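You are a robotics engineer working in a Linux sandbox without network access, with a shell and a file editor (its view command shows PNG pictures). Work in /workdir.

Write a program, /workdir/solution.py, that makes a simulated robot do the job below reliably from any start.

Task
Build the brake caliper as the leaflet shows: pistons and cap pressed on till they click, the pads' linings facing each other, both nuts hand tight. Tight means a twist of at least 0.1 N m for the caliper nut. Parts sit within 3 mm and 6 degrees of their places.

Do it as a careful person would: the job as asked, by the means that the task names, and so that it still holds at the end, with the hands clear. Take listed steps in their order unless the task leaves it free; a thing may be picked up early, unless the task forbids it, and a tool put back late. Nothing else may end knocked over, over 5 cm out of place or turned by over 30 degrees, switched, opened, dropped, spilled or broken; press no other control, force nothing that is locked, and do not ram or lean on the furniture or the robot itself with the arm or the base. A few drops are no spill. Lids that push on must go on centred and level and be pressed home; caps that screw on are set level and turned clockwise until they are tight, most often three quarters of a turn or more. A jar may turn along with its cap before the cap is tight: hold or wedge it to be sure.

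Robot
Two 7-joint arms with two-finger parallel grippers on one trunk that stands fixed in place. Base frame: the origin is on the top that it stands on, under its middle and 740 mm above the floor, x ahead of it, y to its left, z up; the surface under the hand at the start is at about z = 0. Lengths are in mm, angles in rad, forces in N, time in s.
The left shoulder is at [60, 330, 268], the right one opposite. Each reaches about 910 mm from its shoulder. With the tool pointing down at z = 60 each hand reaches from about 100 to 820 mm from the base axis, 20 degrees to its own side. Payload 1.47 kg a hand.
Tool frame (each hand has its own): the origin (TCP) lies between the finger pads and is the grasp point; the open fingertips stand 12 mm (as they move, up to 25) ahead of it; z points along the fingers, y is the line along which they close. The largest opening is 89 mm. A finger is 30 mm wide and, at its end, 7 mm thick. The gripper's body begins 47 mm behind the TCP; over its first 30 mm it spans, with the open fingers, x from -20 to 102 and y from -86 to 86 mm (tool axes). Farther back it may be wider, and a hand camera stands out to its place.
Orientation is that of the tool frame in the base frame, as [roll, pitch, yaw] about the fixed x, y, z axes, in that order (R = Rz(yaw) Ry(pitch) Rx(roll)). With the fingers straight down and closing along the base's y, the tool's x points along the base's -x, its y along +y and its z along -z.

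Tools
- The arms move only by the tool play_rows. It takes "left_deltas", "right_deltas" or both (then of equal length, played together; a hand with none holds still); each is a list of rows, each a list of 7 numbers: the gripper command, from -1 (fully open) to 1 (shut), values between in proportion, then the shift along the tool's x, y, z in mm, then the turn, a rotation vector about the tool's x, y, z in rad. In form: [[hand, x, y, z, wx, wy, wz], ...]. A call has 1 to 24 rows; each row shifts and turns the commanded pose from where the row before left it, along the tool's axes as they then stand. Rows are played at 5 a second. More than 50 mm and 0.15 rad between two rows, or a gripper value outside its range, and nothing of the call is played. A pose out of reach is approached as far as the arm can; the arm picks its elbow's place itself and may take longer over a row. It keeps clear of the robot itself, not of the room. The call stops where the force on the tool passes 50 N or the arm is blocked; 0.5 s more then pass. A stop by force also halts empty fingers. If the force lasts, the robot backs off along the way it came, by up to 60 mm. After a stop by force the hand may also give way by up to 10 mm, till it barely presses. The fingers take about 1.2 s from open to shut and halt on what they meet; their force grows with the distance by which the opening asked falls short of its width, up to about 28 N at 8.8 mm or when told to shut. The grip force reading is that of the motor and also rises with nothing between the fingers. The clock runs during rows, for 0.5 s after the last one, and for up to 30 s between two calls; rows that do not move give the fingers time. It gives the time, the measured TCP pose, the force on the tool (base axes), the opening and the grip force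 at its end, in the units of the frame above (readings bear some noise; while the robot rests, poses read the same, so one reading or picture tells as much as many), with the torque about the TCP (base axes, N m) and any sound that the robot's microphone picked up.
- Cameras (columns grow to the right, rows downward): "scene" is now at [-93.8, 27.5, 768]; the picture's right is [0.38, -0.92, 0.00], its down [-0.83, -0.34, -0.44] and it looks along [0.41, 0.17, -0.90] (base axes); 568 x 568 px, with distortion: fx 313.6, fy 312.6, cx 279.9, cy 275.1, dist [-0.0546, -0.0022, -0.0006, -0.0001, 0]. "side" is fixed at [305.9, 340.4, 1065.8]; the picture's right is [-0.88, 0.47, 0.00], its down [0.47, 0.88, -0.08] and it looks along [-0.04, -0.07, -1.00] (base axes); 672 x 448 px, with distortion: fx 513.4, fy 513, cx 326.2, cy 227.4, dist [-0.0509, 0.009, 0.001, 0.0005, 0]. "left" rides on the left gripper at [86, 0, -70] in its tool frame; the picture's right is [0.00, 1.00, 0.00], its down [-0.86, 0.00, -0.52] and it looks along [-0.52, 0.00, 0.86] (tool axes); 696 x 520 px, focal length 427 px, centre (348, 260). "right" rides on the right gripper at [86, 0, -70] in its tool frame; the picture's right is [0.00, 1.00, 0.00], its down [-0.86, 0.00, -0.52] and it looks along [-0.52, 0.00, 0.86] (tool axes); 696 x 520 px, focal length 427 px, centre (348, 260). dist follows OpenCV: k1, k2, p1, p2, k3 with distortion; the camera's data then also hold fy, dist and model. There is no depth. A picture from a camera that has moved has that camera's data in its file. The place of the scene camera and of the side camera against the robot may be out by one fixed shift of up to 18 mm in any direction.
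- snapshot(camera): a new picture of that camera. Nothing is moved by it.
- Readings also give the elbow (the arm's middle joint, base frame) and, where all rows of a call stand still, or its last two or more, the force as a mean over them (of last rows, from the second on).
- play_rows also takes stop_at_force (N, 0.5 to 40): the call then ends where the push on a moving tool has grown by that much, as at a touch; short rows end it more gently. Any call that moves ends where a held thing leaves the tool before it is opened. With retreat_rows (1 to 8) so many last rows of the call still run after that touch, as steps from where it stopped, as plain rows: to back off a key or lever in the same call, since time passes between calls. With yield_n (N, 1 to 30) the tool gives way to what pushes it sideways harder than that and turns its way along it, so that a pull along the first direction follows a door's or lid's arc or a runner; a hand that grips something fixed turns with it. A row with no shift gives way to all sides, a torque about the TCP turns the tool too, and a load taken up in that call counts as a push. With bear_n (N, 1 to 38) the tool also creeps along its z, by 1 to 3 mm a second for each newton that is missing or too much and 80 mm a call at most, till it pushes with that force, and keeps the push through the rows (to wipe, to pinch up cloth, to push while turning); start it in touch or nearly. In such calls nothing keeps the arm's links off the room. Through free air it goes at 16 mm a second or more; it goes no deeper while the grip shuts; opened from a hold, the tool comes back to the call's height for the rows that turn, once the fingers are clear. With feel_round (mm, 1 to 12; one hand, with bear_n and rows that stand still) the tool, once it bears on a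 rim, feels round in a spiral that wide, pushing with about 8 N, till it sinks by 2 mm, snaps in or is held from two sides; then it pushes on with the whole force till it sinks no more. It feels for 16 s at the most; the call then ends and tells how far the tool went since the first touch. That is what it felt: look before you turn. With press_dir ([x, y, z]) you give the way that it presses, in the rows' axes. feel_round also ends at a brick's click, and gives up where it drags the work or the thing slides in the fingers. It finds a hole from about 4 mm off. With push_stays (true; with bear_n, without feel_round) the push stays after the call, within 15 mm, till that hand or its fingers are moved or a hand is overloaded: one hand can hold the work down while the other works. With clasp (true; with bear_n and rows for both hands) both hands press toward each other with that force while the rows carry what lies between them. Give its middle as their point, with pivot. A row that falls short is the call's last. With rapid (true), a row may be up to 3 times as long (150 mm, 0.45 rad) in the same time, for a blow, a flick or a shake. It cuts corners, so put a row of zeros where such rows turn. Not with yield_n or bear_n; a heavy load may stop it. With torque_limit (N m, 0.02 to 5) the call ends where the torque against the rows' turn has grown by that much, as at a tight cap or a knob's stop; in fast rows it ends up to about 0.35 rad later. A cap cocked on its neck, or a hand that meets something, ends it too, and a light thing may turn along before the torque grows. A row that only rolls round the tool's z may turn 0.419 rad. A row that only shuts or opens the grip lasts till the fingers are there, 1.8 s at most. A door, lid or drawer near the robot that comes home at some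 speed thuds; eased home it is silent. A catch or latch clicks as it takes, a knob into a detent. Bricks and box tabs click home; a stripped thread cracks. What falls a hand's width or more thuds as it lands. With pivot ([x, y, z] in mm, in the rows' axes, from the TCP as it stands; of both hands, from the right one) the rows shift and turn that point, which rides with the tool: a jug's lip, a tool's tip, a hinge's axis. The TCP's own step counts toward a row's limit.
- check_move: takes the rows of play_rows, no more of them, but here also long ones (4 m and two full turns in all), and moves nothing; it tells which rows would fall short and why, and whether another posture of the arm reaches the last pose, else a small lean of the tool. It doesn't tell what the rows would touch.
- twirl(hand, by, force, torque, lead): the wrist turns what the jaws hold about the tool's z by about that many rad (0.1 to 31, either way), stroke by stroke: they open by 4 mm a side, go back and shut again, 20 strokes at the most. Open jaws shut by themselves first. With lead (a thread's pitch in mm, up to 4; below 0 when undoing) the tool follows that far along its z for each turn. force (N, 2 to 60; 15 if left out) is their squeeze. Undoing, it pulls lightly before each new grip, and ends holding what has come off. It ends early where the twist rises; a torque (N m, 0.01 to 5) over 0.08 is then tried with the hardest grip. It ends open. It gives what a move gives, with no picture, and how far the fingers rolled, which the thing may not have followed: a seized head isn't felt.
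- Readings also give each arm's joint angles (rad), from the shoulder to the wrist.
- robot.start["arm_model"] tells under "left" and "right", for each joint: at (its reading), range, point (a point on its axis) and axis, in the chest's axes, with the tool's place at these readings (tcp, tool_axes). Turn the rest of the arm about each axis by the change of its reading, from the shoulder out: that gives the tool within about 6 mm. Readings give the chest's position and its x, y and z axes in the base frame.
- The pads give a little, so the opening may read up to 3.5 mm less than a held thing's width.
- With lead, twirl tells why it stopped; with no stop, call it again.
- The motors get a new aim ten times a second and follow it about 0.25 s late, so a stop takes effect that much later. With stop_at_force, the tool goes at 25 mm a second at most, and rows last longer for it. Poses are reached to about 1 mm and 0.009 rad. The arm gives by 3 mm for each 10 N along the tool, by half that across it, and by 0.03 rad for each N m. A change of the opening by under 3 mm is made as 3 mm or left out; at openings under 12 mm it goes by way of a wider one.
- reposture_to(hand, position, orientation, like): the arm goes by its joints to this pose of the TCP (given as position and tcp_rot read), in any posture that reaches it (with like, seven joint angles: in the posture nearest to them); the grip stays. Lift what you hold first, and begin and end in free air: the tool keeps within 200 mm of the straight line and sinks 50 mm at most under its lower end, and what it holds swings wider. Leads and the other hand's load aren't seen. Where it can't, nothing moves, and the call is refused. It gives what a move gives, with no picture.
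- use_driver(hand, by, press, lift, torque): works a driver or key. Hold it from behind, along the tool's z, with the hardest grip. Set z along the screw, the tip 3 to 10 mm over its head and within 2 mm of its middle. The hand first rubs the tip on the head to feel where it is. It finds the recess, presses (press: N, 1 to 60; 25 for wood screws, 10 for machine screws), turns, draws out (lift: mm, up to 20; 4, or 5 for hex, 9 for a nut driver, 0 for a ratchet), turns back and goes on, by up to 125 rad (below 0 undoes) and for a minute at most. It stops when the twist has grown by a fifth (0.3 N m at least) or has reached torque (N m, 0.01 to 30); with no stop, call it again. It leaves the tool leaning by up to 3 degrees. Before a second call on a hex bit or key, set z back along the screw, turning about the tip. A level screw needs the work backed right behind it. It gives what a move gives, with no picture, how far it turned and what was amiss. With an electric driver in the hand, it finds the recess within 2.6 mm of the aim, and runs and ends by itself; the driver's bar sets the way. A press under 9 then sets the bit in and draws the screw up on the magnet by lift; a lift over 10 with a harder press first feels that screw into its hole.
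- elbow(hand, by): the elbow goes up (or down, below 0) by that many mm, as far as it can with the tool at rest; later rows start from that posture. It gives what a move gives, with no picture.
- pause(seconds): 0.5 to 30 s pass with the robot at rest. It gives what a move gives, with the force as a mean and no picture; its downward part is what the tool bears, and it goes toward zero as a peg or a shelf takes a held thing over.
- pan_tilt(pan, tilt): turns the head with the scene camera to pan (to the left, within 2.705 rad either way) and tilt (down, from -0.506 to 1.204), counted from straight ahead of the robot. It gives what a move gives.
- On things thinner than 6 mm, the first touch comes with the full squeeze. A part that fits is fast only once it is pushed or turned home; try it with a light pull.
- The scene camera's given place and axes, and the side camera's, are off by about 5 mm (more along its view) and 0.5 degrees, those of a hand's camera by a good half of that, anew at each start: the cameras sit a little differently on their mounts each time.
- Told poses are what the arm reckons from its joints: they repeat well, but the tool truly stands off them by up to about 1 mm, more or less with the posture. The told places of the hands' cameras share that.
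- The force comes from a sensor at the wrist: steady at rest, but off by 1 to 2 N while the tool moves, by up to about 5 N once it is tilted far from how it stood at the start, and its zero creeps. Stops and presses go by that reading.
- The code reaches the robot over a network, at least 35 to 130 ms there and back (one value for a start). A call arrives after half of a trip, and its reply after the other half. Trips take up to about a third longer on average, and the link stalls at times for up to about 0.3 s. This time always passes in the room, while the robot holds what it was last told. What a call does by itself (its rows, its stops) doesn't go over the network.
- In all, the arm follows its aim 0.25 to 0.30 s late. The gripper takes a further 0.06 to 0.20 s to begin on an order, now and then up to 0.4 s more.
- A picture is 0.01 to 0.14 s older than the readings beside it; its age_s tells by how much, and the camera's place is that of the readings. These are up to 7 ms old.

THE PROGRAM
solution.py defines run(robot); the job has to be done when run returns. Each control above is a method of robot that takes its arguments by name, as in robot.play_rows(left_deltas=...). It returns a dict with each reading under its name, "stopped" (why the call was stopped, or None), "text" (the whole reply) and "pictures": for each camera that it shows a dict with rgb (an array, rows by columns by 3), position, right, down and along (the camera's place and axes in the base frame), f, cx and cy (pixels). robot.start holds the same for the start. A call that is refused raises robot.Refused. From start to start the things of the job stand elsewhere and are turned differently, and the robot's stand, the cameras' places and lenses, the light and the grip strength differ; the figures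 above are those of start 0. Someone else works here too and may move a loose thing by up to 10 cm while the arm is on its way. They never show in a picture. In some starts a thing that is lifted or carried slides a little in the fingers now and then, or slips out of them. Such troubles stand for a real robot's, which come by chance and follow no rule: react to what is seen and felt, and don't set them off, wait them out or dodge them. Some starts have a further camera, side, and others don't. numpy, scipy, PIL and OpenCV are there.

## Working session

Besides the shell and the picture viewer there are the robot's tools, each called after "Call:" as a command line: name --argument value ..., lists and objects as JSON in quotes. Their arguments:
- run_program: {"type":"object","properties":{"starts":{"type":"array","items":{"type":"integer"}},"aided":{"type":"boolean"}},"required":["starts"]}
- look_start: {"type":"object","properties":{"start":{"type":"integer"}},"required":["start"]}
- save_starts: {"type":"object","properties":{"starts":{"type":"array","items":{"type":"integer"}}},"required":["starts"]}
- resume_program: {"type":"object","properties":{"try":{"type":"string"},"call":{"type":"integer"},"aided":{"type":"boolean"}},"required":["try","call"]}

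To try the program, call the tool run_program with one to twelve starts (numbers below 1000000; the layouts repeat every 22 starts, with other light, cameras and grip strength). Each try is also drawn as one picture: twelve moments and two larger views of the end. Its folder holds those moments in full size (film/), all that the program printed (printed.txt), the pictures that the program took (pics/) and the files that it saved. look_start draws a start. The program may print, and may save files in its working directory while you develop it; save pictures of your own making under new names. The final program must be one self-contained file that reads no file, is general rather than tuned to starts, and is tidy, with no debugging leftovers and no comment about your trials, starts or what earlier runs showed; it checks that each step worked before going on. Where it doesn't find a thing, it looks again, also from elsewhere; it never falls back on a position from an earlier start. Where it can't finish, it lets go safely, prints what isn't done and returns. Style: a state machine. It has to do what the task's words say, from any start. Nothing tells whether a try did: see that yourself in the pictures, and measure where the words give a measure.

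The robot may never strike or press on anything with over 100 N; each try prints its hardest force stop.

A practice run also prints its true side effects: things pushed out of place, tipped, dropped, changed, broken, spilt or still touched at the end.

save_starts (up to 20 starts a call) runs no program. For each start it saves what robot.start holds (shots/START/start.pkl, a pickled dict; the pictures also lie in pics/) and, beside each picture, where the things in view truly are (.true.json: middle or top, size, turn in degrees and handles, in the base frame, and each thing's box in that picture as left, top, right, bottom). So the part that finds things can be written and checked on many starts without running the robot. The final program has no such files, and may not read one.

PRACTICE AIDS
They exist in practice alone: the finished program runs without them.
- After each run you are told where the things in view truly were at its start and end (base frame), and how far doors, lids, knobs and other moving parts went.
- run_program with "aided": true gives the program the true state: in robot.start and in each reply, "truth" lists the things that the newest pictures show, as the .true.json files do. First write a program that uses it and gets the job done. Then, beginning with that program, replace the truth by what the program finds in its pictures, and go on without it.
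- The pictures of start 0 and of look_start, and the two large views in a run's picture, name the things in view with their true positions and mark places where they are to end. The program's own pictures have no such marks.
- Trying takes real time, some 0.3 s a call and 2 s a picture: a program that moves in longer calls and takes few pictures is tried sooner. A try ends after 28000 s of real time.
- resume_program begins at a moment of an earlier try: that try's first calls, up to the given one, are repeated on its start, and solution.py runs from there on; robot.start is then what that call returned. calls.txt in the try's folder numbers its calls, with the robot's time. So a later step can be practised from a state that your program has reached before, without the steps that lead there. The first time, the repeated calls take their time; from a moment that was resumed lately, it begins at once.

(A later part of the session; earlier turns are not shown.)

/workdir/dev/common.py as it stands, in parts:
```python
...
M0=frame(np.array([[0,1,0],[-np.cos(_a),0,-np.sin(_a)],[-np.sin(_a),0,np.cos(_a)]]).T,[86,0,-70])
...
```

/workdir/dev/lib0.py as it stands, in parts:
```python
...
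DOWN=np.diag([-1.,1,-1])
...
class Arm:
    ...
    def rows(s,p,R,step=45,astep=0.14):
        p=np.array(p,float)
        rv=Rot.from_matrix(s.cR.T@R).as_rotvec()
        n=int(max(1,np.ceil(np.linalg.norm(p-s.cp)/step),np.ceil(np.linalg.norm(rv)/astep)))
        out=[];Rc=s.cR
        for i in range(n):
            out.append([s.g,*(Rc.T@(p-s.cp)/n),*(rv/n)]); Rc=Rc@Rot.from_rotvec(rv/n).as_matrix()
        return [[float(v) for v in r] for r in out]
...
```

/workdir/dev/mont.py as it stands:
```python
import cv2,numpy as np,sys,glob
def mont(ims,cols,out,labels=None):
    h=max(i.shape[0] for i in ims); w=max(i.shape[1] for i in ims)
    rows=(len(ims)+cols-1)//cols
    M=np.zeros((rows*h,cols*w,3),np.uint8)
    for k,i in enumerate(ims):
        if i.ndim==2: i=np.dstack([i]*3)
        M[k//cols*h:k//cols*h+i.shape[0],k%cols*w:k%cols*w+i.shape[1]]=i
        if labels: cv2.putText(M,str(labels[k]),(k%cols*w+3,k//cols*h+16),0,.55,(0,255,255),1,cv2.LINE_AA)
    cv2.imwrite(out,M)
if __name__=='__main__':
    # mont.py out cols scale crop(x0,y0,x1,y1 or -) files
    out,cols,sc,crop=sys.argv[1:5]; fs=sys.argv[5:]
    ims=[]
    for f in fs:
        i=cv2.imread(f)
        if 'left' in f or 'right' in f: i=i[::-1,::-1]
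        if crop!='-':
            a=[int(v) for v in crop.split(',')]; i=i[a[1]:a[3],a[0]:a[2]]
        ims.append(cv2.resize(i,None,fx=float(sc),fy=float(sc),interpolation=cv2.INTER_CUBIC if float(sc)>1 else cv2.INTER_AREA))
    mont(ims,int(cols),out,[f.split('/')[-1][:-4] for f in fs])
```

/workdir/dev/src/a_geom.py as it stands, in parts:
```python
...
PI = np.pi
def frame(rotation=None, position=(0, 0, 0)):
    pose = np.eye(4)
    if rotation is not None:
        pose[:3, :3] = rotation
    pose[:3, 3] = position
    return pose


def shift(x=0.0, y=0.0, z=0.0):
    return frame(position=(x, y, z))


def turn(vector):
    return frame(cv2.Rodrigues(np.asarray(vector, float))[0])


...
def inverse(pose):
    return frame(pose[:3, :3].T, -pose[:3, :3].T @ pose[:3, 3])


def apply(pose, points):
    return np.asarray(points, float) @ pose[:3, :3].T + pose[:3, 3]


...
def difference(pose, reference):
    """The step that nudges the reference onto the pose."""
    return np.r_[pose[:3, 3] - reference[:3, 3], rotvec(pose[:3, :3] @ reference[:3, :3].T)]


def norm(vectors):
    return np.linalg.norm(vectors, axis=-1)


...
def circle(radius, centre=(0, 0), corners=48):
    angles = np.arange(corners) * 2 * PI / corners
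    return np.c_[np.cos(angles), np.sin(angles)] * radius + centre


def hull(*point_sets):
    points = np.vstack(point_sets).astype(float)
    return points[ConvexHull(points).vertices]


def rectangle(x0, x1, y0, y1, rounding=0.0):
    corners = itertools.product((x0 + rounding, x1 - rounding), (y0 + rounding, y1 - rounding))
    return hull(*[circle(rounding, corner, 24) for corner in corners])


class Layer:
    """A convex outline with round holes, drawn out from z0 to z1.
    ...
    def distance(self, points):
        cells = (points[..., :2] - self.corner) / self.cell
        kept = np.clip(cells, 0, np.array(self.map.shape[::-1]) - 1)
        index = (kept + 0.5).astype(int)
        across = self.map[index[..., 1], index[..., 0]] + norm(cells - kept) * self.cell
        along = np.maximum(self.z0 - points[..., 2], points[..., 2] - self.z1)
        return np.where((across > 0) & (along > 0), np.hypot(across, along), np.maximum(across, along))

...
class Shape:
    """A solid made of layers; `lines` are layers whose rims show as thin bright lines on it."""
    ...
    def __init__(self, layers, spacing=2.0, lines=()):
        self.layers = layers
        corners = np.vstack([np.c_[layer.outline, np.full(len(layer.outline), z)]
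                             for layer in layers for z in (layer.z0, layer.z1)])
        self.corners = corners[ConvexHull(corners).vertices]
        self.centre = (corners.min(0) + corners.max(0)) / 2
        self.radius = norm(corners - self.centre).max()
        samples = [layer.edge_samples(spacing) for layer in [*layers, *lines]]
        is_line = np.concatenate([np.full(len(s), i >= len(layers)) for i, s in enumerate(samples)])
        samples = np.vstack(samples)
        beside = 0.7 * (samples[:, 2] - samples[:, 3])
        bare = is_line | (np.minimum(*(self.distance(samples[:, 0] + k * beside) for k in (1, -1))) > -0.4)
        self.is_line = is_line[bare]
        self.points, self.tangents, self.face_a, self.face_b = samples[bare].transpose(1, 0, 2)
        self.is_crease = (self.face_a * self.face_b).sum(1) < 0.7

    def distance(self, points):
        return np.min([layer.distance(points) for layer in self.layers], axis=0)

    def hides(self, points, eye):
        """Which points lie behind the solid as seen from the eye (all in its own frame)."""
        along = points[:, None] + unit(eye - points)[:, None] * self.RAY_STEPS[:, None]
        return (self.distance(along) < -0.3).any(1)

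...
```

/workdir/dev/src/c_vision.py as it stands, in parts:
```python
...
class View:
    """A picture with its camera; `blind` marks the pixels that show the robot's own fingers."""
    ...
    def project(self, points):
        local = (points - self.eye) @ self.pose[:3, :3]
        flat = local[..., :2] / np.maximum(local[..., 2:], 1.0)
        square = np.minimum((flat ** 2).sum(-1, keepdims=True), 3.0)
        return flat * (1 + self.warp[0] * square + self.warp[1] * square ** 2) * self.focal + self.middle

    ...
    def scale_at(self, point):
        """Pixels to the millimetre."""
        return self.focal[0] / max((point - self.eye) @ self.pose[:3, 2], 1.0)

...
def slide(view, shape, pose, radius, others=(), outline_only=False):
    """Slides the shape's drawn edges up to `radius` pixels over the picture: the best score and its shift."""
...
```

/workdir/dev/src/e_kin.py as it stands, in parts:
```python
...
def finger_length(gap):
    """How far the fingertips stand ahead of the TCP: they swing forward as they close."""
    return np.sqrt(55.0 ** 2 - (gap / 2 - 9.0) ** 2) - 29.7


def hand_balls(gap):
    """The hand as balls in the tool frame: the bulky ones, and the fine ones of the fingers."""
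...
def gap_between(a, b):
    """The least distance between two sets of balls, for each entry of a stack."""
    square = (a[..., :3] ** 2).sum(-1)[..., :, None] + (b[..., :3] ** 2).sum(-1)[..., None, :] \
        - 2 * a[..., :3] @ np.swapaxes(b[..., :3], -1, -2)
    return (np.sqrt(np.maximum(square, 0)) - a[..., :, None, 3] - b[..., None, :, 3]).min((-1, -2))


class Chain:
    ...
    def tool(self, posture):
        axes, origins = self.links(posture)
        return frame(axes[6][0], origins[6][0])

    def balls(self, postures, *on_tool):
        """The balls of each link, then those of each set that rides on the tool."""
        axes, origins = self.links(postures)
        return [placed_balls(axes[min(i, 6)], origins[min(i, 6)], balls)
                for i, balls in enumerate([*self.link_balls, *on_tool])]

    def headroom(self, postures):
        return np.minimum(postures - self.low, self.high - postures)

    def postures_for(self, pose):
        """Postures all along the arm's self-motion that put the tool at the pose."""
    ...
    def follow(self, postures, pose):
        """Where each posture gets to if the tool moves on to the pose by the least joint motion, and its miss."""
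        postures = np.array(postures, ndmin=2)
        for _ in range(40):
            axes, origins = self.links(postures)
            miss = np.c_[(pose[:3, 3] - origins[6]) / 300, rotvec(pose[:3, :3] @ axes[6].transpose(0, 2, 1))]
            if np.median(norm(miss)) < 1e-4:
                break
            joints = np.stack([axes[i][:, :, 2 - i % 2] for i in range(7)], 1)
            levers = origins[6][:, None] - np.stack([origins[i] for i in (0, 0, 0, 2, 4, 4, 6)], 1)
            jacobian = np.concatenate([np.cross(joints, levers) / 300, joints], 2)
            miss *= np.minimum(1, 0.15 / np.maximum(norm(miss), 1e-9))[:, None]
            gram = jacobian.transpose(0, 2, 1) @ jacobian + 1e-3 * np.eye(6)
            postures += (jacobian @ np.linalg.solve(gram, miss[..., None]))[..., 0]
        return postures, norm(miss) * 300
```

View /workdir/v/a.png

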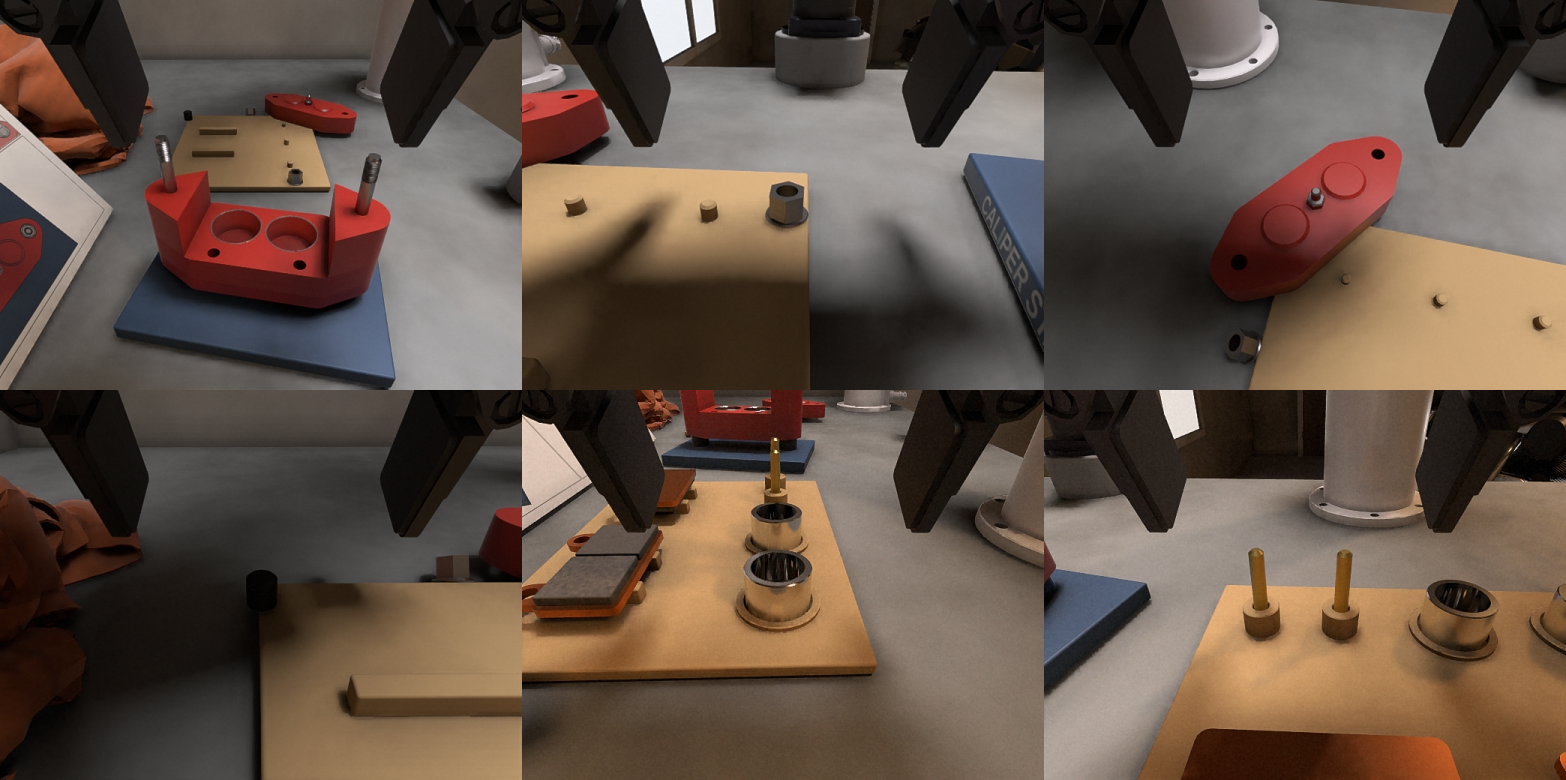

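```bash
cd /workdir && cat > dev/src/b_shapes.py <<'EOF'


# --------------------------------------------------------------------------- what the things look like

SIDES = (1, -1)
BOARD_TOP, DECK, TOWER_TOP, STUD_TOP = 9.0, 56.0, 84.0, 120.0
BORES = [(18.5 * side, -6.0) for side in SIDES]
PIN_HOLES = [(26.0 * side, 20.5) for side in SIDES]
STUDS = [(57.0 * side, 0.0) for side in SIDES]
EARS = [(26.0 * side, 18.5) for side in SIDES]
CASTING = hull(rectangle(-40, 40, -28, 28), *[circle(16, stud) for stud in STUDS])


def body_shape():
    deck = hull(rectangle(-40, 40, -28, 28), rectangle(-42.5, 42.5, -26.7, 26.7))
    layers = [Layer(rectangle(-85, 85, -55, 55), 0, 13, edges="t"), Layer(CASTING, 27.5, DECK - 5, edges="b"),
              Layer(deck, DECK - 5, DECK, [circle(3.7, hole) for hole in PIN_HOLES], "t")]
    for side, stud in zip(SIDES, STUDS):
        tower = hull(circle(16, stud), [(42.5 * side, 26.7), (42.5 * side, -26.7)])
        layers += [Layer(tower, DECK - 5, TOWER_TOP, edges="t"),
                   Layer(circle(3.8, stud), TOWER_TOP, STUD_TOP - 1, edges="s"),
                   Layer(circle(3.0, stud), STUD_TOP - 1, STUD_TOP, edges="t")]
    return Shape(layers, 2.0, [Layer(circle(17, bore), DECK, DECK, edges="t") for bore in BORES])


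BODY_SHAPE = body_shape()
HALF_SHAPE = Shape([Layer(CASTING, 0, 22, [circle(4.5, stud) for stud in STUDS], "tb"),
                    *[Layer(circle(13.3, (19.2 * side, 0)), 22, 24.5, edges="t") for side in SIDES],
                    Layer(circle(5, corners=6), 22, 27, edges="t"), Layer(circle(2.5), 27, 36, edges="ts")])
PAD_SHAPE = Shape([Layer(rectangle(-38, 38, -25.7, 11.2, 4.2), 0, 4, edges="tb"),
                   Layer(rectangle(-36, 36, -24, 9.5, 3), 4, 9, edges="t"),
                   *[Layer(hull(circle(7.85, ear), circle(7.85, (ear[0], 8))), 0, 4, [circle(4.25, ear)], "tb")
                     for ear in EARS]], 1.5)
PISTON_SHAPE = Shape([Layer(circle(16), 0, 4, edges="bs"), Layer(circle(16), 4, 21.4, [circle(12.4)], "s"),
                      Layer(circle(15.6), 21.4, 22, [circle(12.4)], "t")], 1.5)
PIN_SHAPE = Shape([Layer(circle(1.95), 0, 1.5, edges="b"), Layer(circle(3.4), 1.5, 43.5),
                   Layer(circle(1.95), 43.5, 45, edges="t")], 1.2)
NUT_SHAPE = Shape([Layer(circle(8.5), 0, 1.2, [circle(4.3)], "tb"),
                   Layer(circle(7.5, corners=6), 1.2, 12, [circle(4.3)], "ts")], 1.0)
CAP_SHAPE = Shape([Layer(circle(6.1), 0, 11.5), Layer(circle(5), 11.5, 13, edges="t")], 1.0)
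EOF
cat > /tmp/t.py <<'EOF'
import sys; sys.path.insert(0,'/workdir/dev')
from common import *
import json
for s in range(22):
    T={}
    for cam in ('scene','side','left','right'):
        f=f'/workdir/shots/{s}/pics/000_{cam}.true.json'
        if os.path.exists(f):
            for t in json.load(open(f))['things']: T[t['name'],tuple(t['centre'])]=t
    pb=[t for t in T.values() if t['name']=='brake pad board']
    if not pb: print(s,'no board'); continue
    P=shift(*pb[0]['centre'][:2])@turn(Z*np.radians(pb[0]['yaw']))
    print(s,pb[0]['centre'][:2],pb[0]['yaw'],[(t['name'][-4:],*[int(round(v)) for v in apply(inverse(P),t['centre'])[:2]]) for t in sorted(T.values(),key=lambda t:t['name']) if t['name'] in('brake pad','pad pin','brake piston')], sorted({t['name'] for t in T.values()}-{'caliper body','brake piston','pad pin','brake pad','outer caliper half','caliper nut','bleed nipple cap','brake pad board','caliper parts board','brake caliper leaflet'}))
EOF
python3 /tmp/t.py
```

```text
0 no board
1 no board
2 no board
3 [225.0, 235.0] -90.0 [(' pad', -55, 46), (' pad', 55, 46), ('ston', -75, -50), ('ston', -12, -50), (' pin', 45, -50), (' pin', 85, -50)] ['orange t-shirt']
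4 [225.0, 135.0] -90.0 [(' pad', -55, 46), (' pad', 55, 46), ('ston', -75, -50), ('ston', -12, -50)] ['orange t-shirt']
5 no board
6 no board
7 [227.0, 233.0] -94.0 [(' pad', -55, 45), (' pad', 55, 46), ('ston', -75, -50), ('ston', -12, -50), (' pin', 45, -50), (' pin', 85, -50)] ['orange t-shirt']
8 [225.0, 235.0] -90.0 [(' pad', -55, 46), (' pad', 55, 46), ('ston', -75, -50), ('ston', -12, -50), (' pin', 45, -50), (' pin', 85, -50)] ['orange t-shirt']
9 [275.0, 285.0] -90.0 [(' pad', -55, 46), (' pad', 55, 46), ('ston', -75, -50), ('ston', 7, -17)] ['orange t-shirt']
10 no board
11 no board
12 [225.0, 135.0] -90.0 [(' pad', -55, 46), (' pad', 55, 46), ('ston', -75, -50), ('ston', -12, -50), (' pin', 45, -50), (' pin', 85, -50)] ['orange t-shirt']
13 [279.0, 181.0] -90.0 [(' pad', -56, 47), (' pad', 54, 47), ('ston', -75, -50), ('ston', -25, -15), (' pin', 45, -49), (' pin', 85, -49)] ['orange t-shirt']
14 [325.0, 335.0] -90.0 [(' pad', -55, 46), (' pad', 55, 46), ('ston', -75, -50), ('ston', -12, -50), (' pin', 45, -50), (' pin', 85, -50)] ['orange t-shirt']
15 no board
16 [225.0, 435.0] -90.0 [(' pad', -55, 46), (' pad', 55, 46), ('ston', -75, -50), ('ston', -12, -50), (' pin', 45, -50), (' pin', 85, -50)] ['orange t-shirt']
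17 [275.0, 185.0] -90.0 [(' pad', -55, 46), (' pad', 55, 46), ('ston', -75, -50), ('ston', -12, -50), (' pin', 45, -50), (' pin', 85, -50)] ['orange t-shirt']
18 [225.0, 235.0] -90.0 [(' pad', -55, 46), (' pad', 55, 46), ('ston', -75, -50), ('ston', -12, -50)] ['orange t-shirt']
19 [277.0, 296.0] -89.0 [(' pad', -55, 46), (' pad', 55, 46), ('ston', -75, -51), ('ston', 94, -13), (' pin', 45, -51), (' pin', 84, -50)] ['orange t-shirt']
20 [225.0, 235.0] -90.0 [(' pad', -55, 46), (' pad', 55, 46), ('ston', -75, -50), ('ston', 7, -81)] ['orange t-shirt']
21 no board
```

```bash
cd /workdir && cat > dev/src/g_arm.py <<'EOF'


# --------------------------------------------------------------------------- moving the arms

class Setback(Exception):
    """A step did not work; it may be tried again."""


@dataclass(eq=False)
class Thing:
    shape: Shape
    pose: np.ndarray

    @property
    def centre(self):
        return apply(self.pose, self.shape.centre)


class Room:
    """What the arms have to keep clear of: the things on the table, the walls and the shelf overhead."""

    def __init__(self):
        self.things = []
        self.back, self.right = 650.0, -512.0

    def clearance(self, balls, ignored=()):
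        centres, radii = balls[..., :3], balls[..., 3]
        x, y, z = np.moveaxis(centres, -1, 0)
        gaps = np.minimum.reduce([z, self.back - x, y - self.right, np.maximum(self.back - 290 - x, 770 - z)]) - radii
        for thing in self.things:
            near = norm(centres - thing.centre) - thing.shape.radius - radii < 50
            if thing not in ignored and near.any():
                apart = thing.shape.distance(apply(inverse(thing.pose), centres[near])) - radii[near]
                gaps[near] = np.minimum(gaps[near], apart)
        return gaps.min(-1)


class Rig:
    """The robot with its newest readings."""

    def __init__(self, robot):
        self.robot, self.reading, self.room = robot, robot.start, Room()
        self.arms = [Arm(self, name) for name in ("left", "right")]

    def call(self, control, **arguments):
        self.reading = getattr(self.robot, control)(**arguments)
        return self.reading


class Arm(Chain):
    EFFORT = np.array([1.0, 1.0, 0.8, 0.8, 0.6, 0.6, 0.3])

    def __init__(self, rig, name):
        super().__init__(rig.reading["arm_model"][name], rig.reading["chest position"])
        self.rig, self.room, self.name = rig, rig.room, name
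        self.command = -1.0
        self.load = self.grasp = None
        self.mount = camera_mount(rig.reading["pictures"][name])

    @property
    def other(self):
        return next(arm for arm in self.rig.arms if arm is not self)

    def read(self, quantity):
        return np.array(self.rig.reading[f"{self.name}_{quantity}"], float)

    @property
    def pose(self):
        return frame(Rotation.from_euler("xyz", self.read("tcp_rot")).as_matrix(), self.read("position"))

    @property
    def posture(self):
        return self.read("joint angles")

    @property
    def gap(self):
        return float(np.clip(self.read("finger_gap"), 0, WIDEST))

    def spare(self, postures, hand_margin=15.0):
        """By how many mm each posture keeps all safety distances."""
        fingers = [(0, side * (self.gap / 2 + out), finger_length(self.gap) - back, 18)
                   for side in SIDES for out, back in ((3, 11), (12, 38))]
        if self.load:
            fingers += [(*point, 3) for point in apply(self.grasp, self.load.shape.points[::15])]
        *links, bulky, fingers = self.balls(postures, hand_balls(self.gap)[0], np.array(fingers))
        hand, inner = np.hstack([bulky, fingers]), np.hstack(links[:3])
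        foreign = np.hstack([*self.other.balls(self.other.posture, hand_balls(WIDEST)[0]), HEAD_BALLS[None]])
        return np.min([gap_between(links[3], np.hstack(links[:2])) * 3 - 140,
                       gap_between(links[4], inner) - 34,
                       gap_between(np.hstack([links[5], hand]), inner) - 25,
                       gap_between(bulky, np.hstack(links[3:5])) * 2 - 30,
                       gap_between(np.hstack([*links[2:], hand]), foreign) - 32,
                       self.room.clearance(np.hstack(links[1:]), [self.load]) - 22,
                       self.room.clearance(hand, [self.load]) - hand_margin,
                       self.headroom(np.atleast_2d(postures)).min(1) * 200 - 10], axis=0)

    def effort(self, a, b):
        return norm((a - b) * self.EFFORT)

    def posture_for(self, poses, start=None):
        """The best posture at the first pose from which the tool can go on through the others, and its cost."""
        first = postures = self.postures_for(poses[0])
        spare = np.full(len(first), 25.0)
        for index, pose in enumerate(poses):
            if len(first) == 0:
                break
            postures, miss = self.follow(postures, pose)
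            spare = np.minimum(spare, self.spare(postures, -100 if index else 15))
            kept = (spare > 0) & (miss < 1)
            first, postures, spare = first[kept], postures[kept], spare[kept]
        if len(first) == 0:
            return None, np.inf
        costs = self.effort(first, self.posture if start is None else start) + self.effort(first, postures) - spare / 25 + 1
        return first[costs.argmin()], costs.min()

    def route_to(self, goal):
        """Postures that lead clear of everything to the goal: two random trees grow till they meet."""
        start, chance = self.posture, np.random.default_rng(0)
        cramped = self.spare(start)[0] - 2

        def advance(a, b):
            line = np.linspace(a, b, int(np.abs(b - a).max() / 0.035) + 2)
            clear = self.spare(line) > np.minimum(0, cramped + 40 * np.abs(line - start).max(1))
            return clear.all(), b if clear.all() else line[int(clear.argmin() * 0.8)]

        def grow(tree, target):
            branch = min(tree, key=lambda path: self.effort(path[-1], target))
            arrived, end = advance(branch[-1], target)
            tree.append([*branch, end])
            return arrived

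        trees = [[[start]], [[goal]]]
        for attempt in range(600):
            one, other = trees[::1 if attempt % 2 else -1]
            target = one[0][0] + (other[0][0] - one[0][0]) * chance.random() * min(attempt, 1)
            grow(one, np.clip(target + chance.normal(0, min(0.03 * attempt, 1.2), 7), self.low, self.high))
            if grow(other, one[-1][-1]):
                path, route = trees[0][-1] + trees[1][-1][-2::-1], [start]
                while len(path) > 1:
                    path = path[next((i for i in range(len(path) - 1, 1, -1) if advance(path[0], path[i])[0]), 1):]
                    route += list(np.linspace(route[-1], path[0], int(self.effort(route[-1], path[0]) / 0.9) + 2)[1:])
                return route[1:]
        raise Setback(f"no clear way for the {self.name} arm")

    def travel(self, goal):
        for posture in self.route_to(goal):
            pose = self.tool(posture)
            reply = self.rig.call("reposture_to", hand=self.name, position=pose[:3, 3].tolist(), like=posture.tolist(),
                                  orientation=Rotation.from_matrix(pose[:3, :3]).as_euler("xyz").tolist())
            if reply["stopped"]:
                raise Setback(reply["stopped"])

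    def rows_to(self, pose, step):
        change = difference(inverse(self.pose) @ pose, np.eye(4))
        count = int(max(norm(change[:3]) / step, norm(change[3:]) / 0.12)) + 1
        return [[self.command, *turn(-change[3:] * i / count)[:3, :3] @ change[:3] / count, *change[3:] / count]
                for i in range(count)]

    def play(self, rows, **options):
        for first in range(0, len(rows), 24):
            part = np.array(rows[first:first + 24], float).tolist()
            reply = self.rig.call("play_rows", **{f"{self.name}_deltas": part}, **options)
            if reply["stopped"]:
                break
        return reply

    def still(self, count=1):
        return [[self.command, 0, 0, 0, 0, 0, 0]] * count

    def open_to(self, gap):
        self.command = float(np.clip(1 - 2 * gap / WIDEST, -1, 1))
        return self.play(self.still())

    def look(self):
        picture = self.rig.robot.snapshot(camera=self.name)["pictures"][self.name]
        view = View(picture, self.pose @ self.mount)
        for finger in finger_corners(self.gap):
            outline = cv2.convexHull(view.project(apply(self.pose, finger)).round().astype(np.int32))
            cv2.fillConvexPoly(view.blind, outline, 1)
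        return view
EOF
cat > dev/src/f_camera.py <<'EOF'


# --------------------------------------------------------------------------- the hand cameras

NOMINAL_MOUNT = shift(86, 0, -70) @ turn(-0.5433 * Y) @ turn(PI / 2 * Z)
FINGERTIP_POSE = frame(np.array([Z, X, Y]).T)


def fingertip_shape():
    """The tips of the open fingers, with only those edges that the camera sees against the background."""
    layers = []
    for side in SIDES:
        layers += [Layer(rectangle(-26, 10.97, -14.6, 14.6, 2.94), *sorted((44.4 * side, 46.4 * side)), edges="tb"),
                   Layer(rectangle(-27, 12.27, -16, 16, 4.2), *sorted((46.4 * side, 51.2 * side)))]
    shape = Shape(layers, 1.0)
    mirrored_eye = 2 * shape.points - apply(inverse(FINGERTIP_POSE), NOMINAL_MOUNT[:3, 3])
    near_tip = shape.points[:, 0] > np.where(np.abs(shape.points[:, 2]) > 48, 0, -22)
    shape.keep(near_tip & ~shape.hides(shape.points, mirrored_eye))
    return shape


def camera_mount(picture):
    """Where a hand camera truly sits in the tool frame, told by where it sees the open fingers."""
    view, tips = View(picture, NOMINAL_MOUNT), fingertip_shape()
    axes = NOMINAL_MOUNT[:3, :3]
    slides = {depth: slide(view, tips, shift(*axes[:, 2] * depth) @ FINGERTIP_POSE, 30, outline_only=True)
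              for depth in range(-7, 8)}
    depth = max(slides, key=lambda key: slides[key][0])
    pose = shift(*axes @ [*slides[depth][1] / view.scale_at(5 * Z), depth]) @ FINGERTIP_POSE
    pose = fit([view], tips, pose, [4, 4, 4, 0.01, 0.01, 0.01], outline_only=True)
    return FINGERTIP_POSE @ inverse(pose) @ NOMINAL_MOUNT


def finger_corners(gap):
    """Corners, in the tool frame, of convex pieces that cover the fingers."""
    half, tip = gap / 2, finger_length(gap)
    blade = [(15.2, -0.5, 0.8), (16.6, 1.5, -0.5), (16.6, 7.5, -0.5), (15.2, -0.5, 42), (16.6, 8, 42), (9, 20, 22)]
    links = [(9, 20, 22), (12, -1, 40), (14, 42, 48), (20, -half, 85), (20, 50, 85)]
    return [np.array([(x * edge, side * (half + out), tip - back) for x, out, back in piece for edge in SIDES])
            for piece in (blade, links) for side in SIDES]
EOF
python3 - <<'EOF'
import re
p='/workdir/dev/src/a_geom.py'; s=open(p).read()
s=s.replace('''        is_line = np.concatenate([np.full(len(s), i >= len(layers)) for i, s in enumerate(samples)])
        samples = np.vstack(samples)
        beside = 0.7 * (samples[:, 2] - samples[:, 3])
        bare = is_line | (np.minimum(*(self.distance(samples[:, 0] + k * beside) for k in (1, -1))) > -0.4)
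        self.is_line = is_line[bare]
        self.points, self.tangents, self.face_a, self.face_b = samples[bare].transpose(1, 0, 2)
        self.is_crease = (self.face_a * self.face_b).sum(1) < 0.7
''','''        self.is_line = np.concatenate([np.full(len(rows), i >= len(layers)) for i, rows in enumerate(samples)])
        self.points, self.tangents, self.face_a, self.face_b = np.vstack(samples).transpose(1, 0, 2)
        self.is_crease = (self.face_a * self.face_b).sum(1) < 0.7
        beside = 0.7 * (self.face_a - self.face_b)
        self.keep(self.is_line | (np.minimum(*(self.distance(self.points + k * beside) for k in (1, -1))) > -0.4))

    def keep(self, chosen):
        for name in ("points", "tangents", "face_a", "face_b", "is_line", "is_crease"):
            setattr(self, name, getattr(self, name)[chosen])
''')
open(p,'w').write(s)
EOF
cat > /tmp/t.py <<'EOF'
import sys; sys.path.insert(0,'/workdir/dev')
from common import *
import time
class R: pass
r=R(); r.start=pickle.load(open('/workdir/shots/3/start.pkl','rb'))
rig=Rig(r); L,Rr=rig.arms
print(L.low,L.high,Rr.low,Rr.high,difference(NOMINAL_MOUNT,M0))
print(L.spare(L.posture),Rr.spare(Rr.posture))
for s in (0,3,4,9,13,14):
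    d=pickle.load(open(f'/workdir/shots/{s}/start.pkl','rb')); print(s,d['left_position'],d['right_position'],d['left_joint angles'],d['right_joint angles'])
for a in rig.arms:
  for p in ((175,310),(175,190),(271,180)):
    for yaw in (0,PI/2,PI,-PI/2):
        P=shift(*p,40)@turn(Z*yaw)@DOWN
        t=time.time(); q,c=a.posture_for([shift(z=80)@P,P]); t1=time.time()
        if q is not None:
            try: n=len(a.route_to(q))
            except Setback: n=-1
            print(a.name,p,round(yaw,1),q,round(c,2),round(t1-t,3),n,round(time.time()-t1,2))
S=pickle.load(open('/workdir/runs/006_start14/shots.pkl','rb')); M=pickle.load(open('/workdir/dev/m14.pkl','rb'))
ims=[]
for i in (8,41,45,47):
    s=S[i]; v=View(s['pic'],M[s['cam']]); im=(255*(v.rgb[:,:,::-1]/255.)**.5).astype(np.uint8).copy()
    for f in finger_corners(s['o'][s['cam']+'_finger_gap']): cv2.polylines(im,[cv2.convexHull(v.project(f).round().astype(np.int32))],True,(0,255,0))
    ims.append(im[::-1,::-1][:280].copy())
mont(ims,2,'/workdir/v/a.png')
EOF
python3 /tmp/t.py
```

```text
[-3.05 -2.02 -3.05 -0.05 -3.05 -1.66 -3.05] [3.05 2.06 3.05 3.16 3.05 3.11 3.05] [-3.05 -2.02 -3.05 -0.05 -3.05 -1.66 -3.05] [3.05 2.06 3.05 3.16 3.05 3.11 3.05] [ 0.  0.  0.  0.  0. -0.]
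[38.05] [38.05]
0 [69.2, 730.5, 313.9] [390.5, 34.3, 329.4] [-1.515, -0.267, -0.03, 2.072, -0.007, 1.337, 1.599] [0.763, 0.042, 0.073, 1.702, -0.003, 1.398, -2.304]
3 [405.2, 527.7, 310.6] [387.7, 58.4, 281.3] [-1.208, -0.342, 0.585, 2.086, 0.192, 1.346, 2.445] [0.794, 0.101, 0.08, 1.766, -0.009, 1.272, -2.265]
4 [401.9, 228.4, 335.4] [359.9, -154.2, 330.9] [0.634, -0.431, -0.272, 2.133, -0.115, 1.429, -2.742] [1.049, -0.492, -0.4, 2.169, -0.187, 1.435, -2.423]
9 [368.7, 523.4, 313.9] [462.6, 4.8, 266.4] [-0.97, -0.415, 0.335, 2.175, 0.136, 1.365, 2.447] [0.517, 0.162, 0.192, 1.735, -0.033, 1.246, -2.424]
13 [469.4, 356.0, 275.8] [390.5, -31.0, 337.1] [1.14, -0.489, -1.011, 2.122, -0.422, 1.316, -2.841] [0.529, -0.115, 0.195, 1.852, 0.019, 1.403, -2.424]
14 [364.5, 527.5, 368.3] [495.8, -0.4, 274.0] [-0.792, -0.387, 0.169, 2.014, 0.065, 1.508, 2.503] [0.337, 0.251, 0.358, 1.609, -0.091, 1.297, -2.431]
right (271, 180) 0 [ 1.01  0.39  0.19  1.85 -0.09  0.9  -1.9 ] 0.64 0.016 1 0.01
right (271, 180) 1.6 [ 1.01  0.39  0.18  1.85 -0.09  0.9   2.81] 1.77 0.015 2 0.02
right (271, 180) 3.1 [ 1.02  0.39  0.18  1.85 -0.09  0.9   1.24] 1.33 0.016 2 0.01
right (271, 180) -1.6 [ 1.    0.4   0.2   1.85 -0.1   0.9  -0.33] 0.91 0.015 1 0.01
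```

View /workdir/v/a.png

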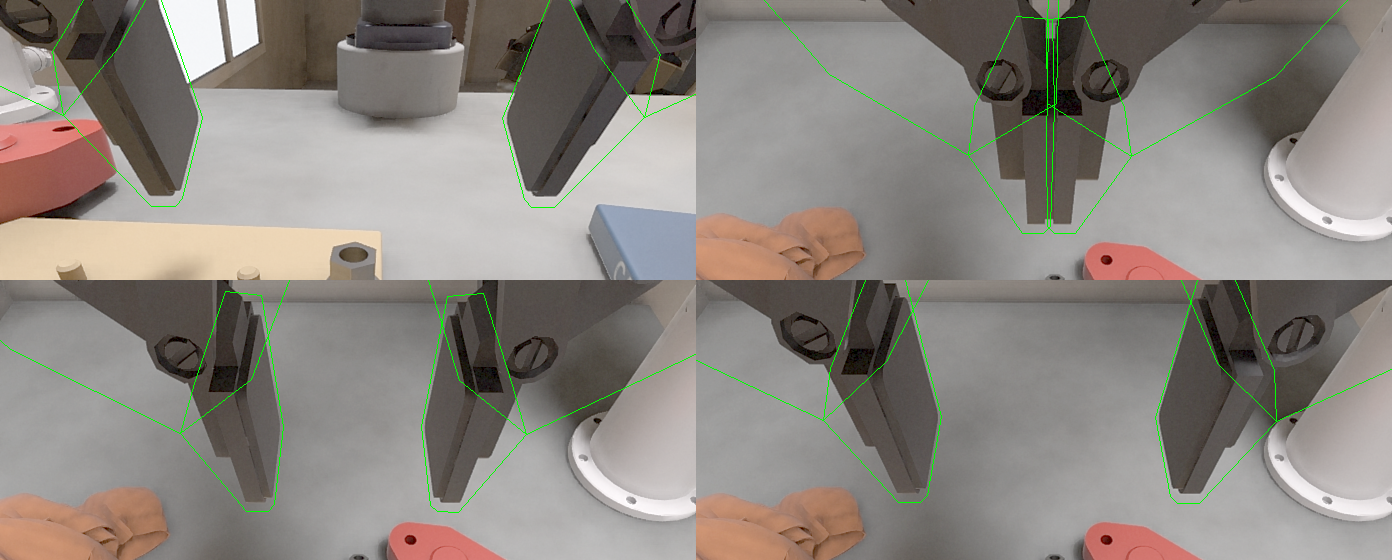

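```bash
cd /workdir && cat > /tmp/t.py <<'EOF'
import sys; sys.path.insert(0,'/workdir/dev')
from common import *
import time
class R: pass
r=R(); r.start=pickle.load(open('/workdir/shots/3/start.pkl','rb'))
rig=Rig(r); L,Rr=rig.arms
def feas(a,p):
    out=[]
    for lean in (0,10,-10,20,-20,30,-30):
        n=0;best=(9,None)
        for yaw in np.arange(12)*PI/6:
            P=shift(*p,35)@turn(Z*yaw)@turn(Y*np.radians(lean))@DOWN@shift(z=-15)
            q,c=a.posture_for([shift(z=60)@P,P])
            if q is not None:
                n+=1
                if c<best[0]: best=(round(c,1),q)
        out.append((n,float(best[0])))
        if lean==0: q0=best[1]
    return out,q0
home=np.array([0,-.4,0,2.1,0,1.44,0])
rig.reading['right_joint angles']=[0,-.6,0,2.2,0,1.54,0]; rig.reading['left_joint angles']=home
print(Rr.tool(Rr.posture)[:3,3],Rr.spare(Rr.posture))
for p in ((175,510),(175,447),(175,390),(175,350),(144,428)): print('L',p,*feas(L,p))
rig.reading['right_joint angles']=home
for park in ([-1.57,0,0,1.8,0,1.34,0],[-2.3,0.1,0,1.7,0,1.34,0],[-2.8,0.2,0,1.6,0,1.34,0]):
  rig.reading['left_joint angles']=park; print(park,L.tool(L.posture)[:3,3],L.spare(L.posture))
  for p in ((175,390),(175,350),(175,310),(175,247),(144,228)): print('R',p,*feas(Rr,p))
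EOF
python3 /tmp/t.py
```

```text
[ 358.9  -330.1   360.15] [38.05]
L (175, 510) [(0, 9.0), (0, 9.0), (0, 9.0), (0, 9.0), (0, 9.0), (0, 9.0), (0, 9.0)] None
L (175, 447) [(0, 9.0), (0, 9.0), (0, 9.0), (0, 9.0), (0, 9.0), (0, 9.0), (0, 9.0)] None
L (175, 390) [(0, 9.0), (0, 9.0), (0, 9.0), (0, 9.0), (0, 9.0), (0, 9.0), (0, 9.0)] None
L (175, 350) [(0, 9.0), (0, 9.0), (0, 9.0), (0, 9.0), (0, 9.0), (0, 9.0), (0, 9.0)] None
L (144, 428) [(0, 9.0), (0, 9.0), (0, 9.0), (0, 9.0), (0, 9.0), (0, 9.0), (0, 9.0)] None
[-1.57, 0, 0, 1.8, 0, 1.34, 0] [ 60.38 809.94 311.88] [38.05]
R (175, 390) [(0, 9.0), (0, 9.0), (0, 9.0), (0, 9.0), (0, 9.0), (0, 9.0), (0, 9.0)] None
R (175, 350) [(0, 9.0), (0, 9.0), (0, 9.0), (0, 9.0), (0, 9.0), (0, 9.0), (0, 9.0)] None
R (175, 310) [(0, 9.0), (0, 9.0), (0, 9.0), (0, 9.0), (0, 9.0), (0, 9.0), (0, 9.0)] None
R (175, 247) [(0, 9.0), (0, 9.0), (0, 9.0), (0, 9.0), (4, 2.5), (1, 3.1), (5, 1.7)] None
R (144, 228) [(0, 9.0), (0, 9.0), (0, 9.0), (0, 9.0), (3, 2.2), (1, 2.4), (4, 1.6)] None
[-2.3, 0.1, 0, 1.7, 0, 1.34, 0] [-279.16  709.49  305.17] [38.05]
R (175, 390) [(0, 9.0), (0, 9.0), (0, 9.0), (0, 9.0), (0, 9.0), (0, 9.0), (0, 9.0)] None
R (175, 350) [(0, 9.0), (0, 9.0), (0, 9.0), (0, 9.0), (0, 9.0), (0, 9.0), (1, 2.9)] None
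R (175, 310) [(0, 9.0), (0, 9.0), (0, 9.0), (0, 9.0), (0, 9.0), (0, 9.0), (2, 2.1)] None
R (175, 247) [(1, 2.6), (1, 2.5), (4, 1.9), (3, 2.3), (5, 1.6), (5, 2.1), (5, 1.6)] [ 0.93  0.59  0.54  1.68 -0.35  0.98  1.59]
R (144, 228) [(0, 9.0), (0, 9.0), (4, 2.4), (1, 2.5), (4, 1.6), (3, 2.4), (4, 1.6)] None
[-2.8, 0.2, 0, 1.6, 0, 1.34, 0] [-446.17  509.86  295.61] [38.05]
R (175, 390) [(0, 9.0), (0, 9.0), (0, 9.0), (0, 9.0), (0, 9.0), (0, 9.0), (0, 9.0)] None
R (175, 350) [(0, 9.0), (0, 9.0), (0, 9.0), (0, 9.0), (1, 3.1), (0, 9.0), (1, 2.9)] None
R (175, 310) [(0, 9.0), (0, 9.0), (0, 9.0), (0, 9.0), (2, 2.4), (0, 9.0), (2, 2.1)] None
R (175, 247) [(1, 2.6), (1, 2.2), (4, 1.9), (3, 2.1), (5, 1.6), (5, 2.1), (5, 1.6)] [ 0.93  0.59  0.54  1.68 -0.35  0.98  1.59]
R (144, 228) [(0, 9.0), (0, 9.0), (4, 2.4), (1, 2.5), (4, 1.6), (3, 2.4), (4, 1.6)] None
```

```bash
cd /workdir && cat >> dev/common.py <<'EOF'
import re as _re
def _parts():
    s=open(D+'/src/g_arm.py').read(); s=s[s.index('    def spare('):]; s=s[:s.index('\n\n')]
    s=s.replace('return np.min([','return np.array([').replace('], axis=0)',']).T').replace('def spare','def parts')
    exec('if 1:\n'+s,globals()); Arm.parts=parts
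_parts()
class FakeRobot:
    def __init__(s,n): s.start=pickle.load(open(f'/workdir/shots/{n}/start.pkl','rb'))
EOF
cat > /tmp/t.py <<'EOF'
import sys; sys.path.insert(0,'/workdir/dev')
from common import *
rig=Rig(FakeRobot(3)); L,Rr=rig.arms
home=np.array([0,-.4,0,2.1,0,1.44,0])
rig.reading['right_joint angles']=[0,-.6,0,2.2,0,1.54,0]; rig.reading['left_joint angles']=home
for p in ((175,510),(175,447),(175,390),(175,350)):
  for lean in (0,-15,15,-30,30):
    best=(-999,)
    for yaw in np.arange(24)*PI/12:
        P=shift(*p,35)@turn(Z*yaw)@turn(Y*np.radians(lean))@DOWN@shift(z=-15)
        q=L.postures_for(P)
        if not len(q): continue
        q2,m=L.follow(q,shift(z=50)@P)
        s=np.minimum(L.parts(q,-100),L.parts(q2)); s[m>1]=-99; i=s.min(1).argmax()
        if s[i].min()>best[0]: best=(s[i].min(),round(np.degrees(yaw)),s[i].round(),q[i])
    print(p,lean,*best[1:])
EOF
python3 /tmp/t.py; ls runs; grep -n "robot's body\|reach" runs/00[45]*/log.txt | head -20
```

```text
(175, 510) 0 0 [-99. -99. -99. -99. -99. -99. -99. -99.] [-2.7  -0.17  1.57  2.64 -2.8  -0.52 -1.43]
(175, 510) -15 0 [-99. -99. -99. -99. -99. -99. -99. -99.] [-2.98 -0.39  1.34  2.88 -2.04 -0.73 -2.64]
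(175, 510) 15 0 [-99. -99. -99. -99. -99. -99. -99. -99.] [-2.99 -0.34  2.13  2.48 -3.   -0.66 -0.98]
(175, 510) -30 0 [-99. -99. -99. -99. -99. -99. -99. -99.] [-3.    0.33  1.16  2.78 -2.63 -0.42 -2.34]
(175, 510) 30 0 [-99. -99. -99. -99. -99. -99. -99. -99.] [-3.   -0.6   2.26  2.32 -3.   -0.83 -0.86]
(175, 447) 0 0 [-99. -99. -99. -99. -99. -99. -99. -99.] [-2.98  0.21  2.33  2.81  2.81 -0.5  -0.35]
(175, 447) -15 0 [-99. -99. -99. -99. -99. -99. -99. -99.] [-2.98  0.75  2.23  3.04  2.28 -0.56  0.07]
(175, 447) 15 0 [-99. -99. -99. -99. -99. -99. -99. -99.] [-2.63  1.64  1.77  2.98 -1.29  1.92 -2.77]
(175, 447) -30 0 [-99. -99. -99. -99. -99. -99. -99. -99.] [-0.53 -0.06 -1.61  3.07 -2.3  -0.52 -2.97]
(175, 447) 30 0 [-99. -99. -99. -99. -99. -99. -99. -99.] [-2.81 -0.51  2.27  2.44 -2.98 -0.82 -0.69]
(175, 390) 0 0 [-99. -99. -99. -99. -99. -99. -99. -99.] [-2.98  0.3   2.66  2.92  2.85 -0.5  -0.05]
(175, 390) -15 0 [-99. -99. -99. -99. -99. -99. -99. -99.] [-0.88 -0.49 -0.27  3.1  -2.87 -0.41 -1.38]
(175, 390) 15 0 [-99. -99. -99. -99. -99. -99. -99. -99.] [-2.63  1.33  1.91  3.09 -1.1   1.59 -2.69]
(175, 390) -30 75 [-99. -99. -99. -99. -99. -99. -99. -99.] [-0.82 -0.86  1.22  3.06 -2.57 -0.52  1.04]
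(175, 390) 30 0 [-99. -99. -99. -99. -99. -99. -99. -99.] [-2.63  0.47  2.25  2.95 -0.52  1.13 -2.98]
(175, 350) 0 0 [-99. -99. -99. -99. -99. -99. -99. -99.] [-2.99  0.31  2.91  2.96  2.99 -0.49  0.07]
(175, 350) -15 45 [-99. -99. -99. -99. -99. -99. -99. -99.] [-2.98  0.5  -2.76  3.11  2.98 -0.44  1.44]
(175, 350) 15 0 [-99. -99. -99. -99. -99. -99. -99. -99.] [-2.3   2.01  1.67  3.07 -1.28  2.19 -2.27]
(175, 350) -30 45 [-99. -99. -99. -99. -99. -99. -99. -99.] [-3.    0.32 -1.78  3.11  2.93 -0.44  2.43]
(175, 350) 30 0 [-99. -99. -99. -99. -99. -99. -99. -99.] [-2.75 -0.36  2.61  2.54 -3.   -0.82 -0.28]
003_start3
004_start3
005_start3
006_start14grep: runs/00[45]*/log.txt: No such file or directory
```

```bash
cd /workdir && sed -i 's/joints = np.stack(\[axes\[i\]\[:, :, 2 - i % 2\] for i in range(7)\], 1)/joints = np.stack([axes[i][:, :, 2 - i % 2] * self.signs[i] for i in range(7)], 1)/' dev/src/e_kin.py && python3 /tmp/t.py
```

```text
(175, 510) 0 90 [ 38.  76.  49. 124. 223. 148.  66.  53.] [ 0.45  0.27 -1.64  2.66 -2.62 -0.56 -0.07]
(175, 510) -15 0 [ 38.  69.  51. 138. 219. 142.  65.  59.] [ 0.18 -0.47 -1.28  2.76  2.63 -0.45 -0.63]
(175, 510) 15 30 [ 38.  53.  63. 136. 133. 142.  65.  43.] [ 1.29  0.55 -2.05  2.89  0.53  0.87  2.36]
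(175, 510) -30 210 [ 38.  76. 111. 128. 209. 124.  64.  83.] [-0.85 -0.05  0.01  2.69 -0.19  1.01 -0.18]
(175, 510) 30 0 [ 38.  76.  51. 127. 257. 124.  64.  44.] [-2.79 -0.84  1.92  2.35 -2.65 -0.91 -1.26]
(175, 447) 0 270 [ 38.  63.  34. 117. 218. 148.  66.  39.] [ 0.17 -0.22 -0.82  2.81  2.81 -0.5  -1.91]
(175, 447) -15 195 [ 38.  74.  54. 116. 337. 142.  65.  77.] [ 1.23 -0.8  -1.58  2.73  2.18 -1.05 -2.34]
(175, 447) 15 105 [ 38.  69.  35. 126. 305. 142.  65.  69.] [ 0.7  -0.87 -1.45  2.76  2.28 -0.87  1.88]
(175, 447) -30 180 [ 38.  56.  48. 123. 268. 124.  64.  48.] [ 0.51 -0.47 -1.09  2.87 -0.69  1.16  0.07]
(175, 447) 30 90 [ 38.  76.  48. 129. 306. 124.  64.  69.] [-0.13  0.8  -1.23  2.55 -2.27 -1.18 -0.61]
(175, 390) 0 165 [ 38.  50.   3. 134. 186. 148.  66.   5.] [-0.1  -0.26 -0.29  2.91  2.98 -0.49  2.64]
(175, 390) -15 240 [ 38.  61.  22. 137. 202. 142.  65.  55.] [ 0.69  0.68 -1.66  2.83 -2.27 -0.93  2.37]
(175, 390) 15 330 [ 38.  68.   4. 131. 220. 142.  65.  24.] [ 0.34 -0.   -0.4   2.78  2.89 -0.6  -0.35]
(175, 390) -30 195 [ 38.  76.  43. 134. 214. 124.  64.  64.] [ 0.66  0.73 -1.23  2.55 -2.55 -0.98  2.24]
(175, 390) 30 75 [ 38.  76.  14. 125. 267. 124.  64.  49.] [-0.16  0.42 -0.88  2.61 -2.57 -0.89 -0.28]
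(175, 350) 0 150 [ 30.  45. -11. 133. 148. 148.  66.   4.] [ 2.62  0.31 -2.89  2.96 -2.98 -0.49  2.19]
(175, 350) -15 225 [ 38.  39.   9. 121. 278. 142.  65.  45.] [ 1.32 -0.89 -1.38  2.88  2.28 -0.93 -1.53]
(175, 350) 15 315 [ 38.  63.  -6. 129. 216. 142.  65.  24.] [ 0.79 -0.04 -0.52  2.81  2.88 -0.6  -0.28]
(175, 350) -30 195 [ 38.  76.  37. 134. 216. 124.  64.  43.] [ 0.71  0.57 -1.09  2.58 -2.62 -0.92  2.5 ]
(175, 350) 30 60 [ 38.  76.   0. 126. 251. 124.  64.  48.] [ 0.18  0.42 -0.98  2.67 -2.55 -0.88 -0.34]
```

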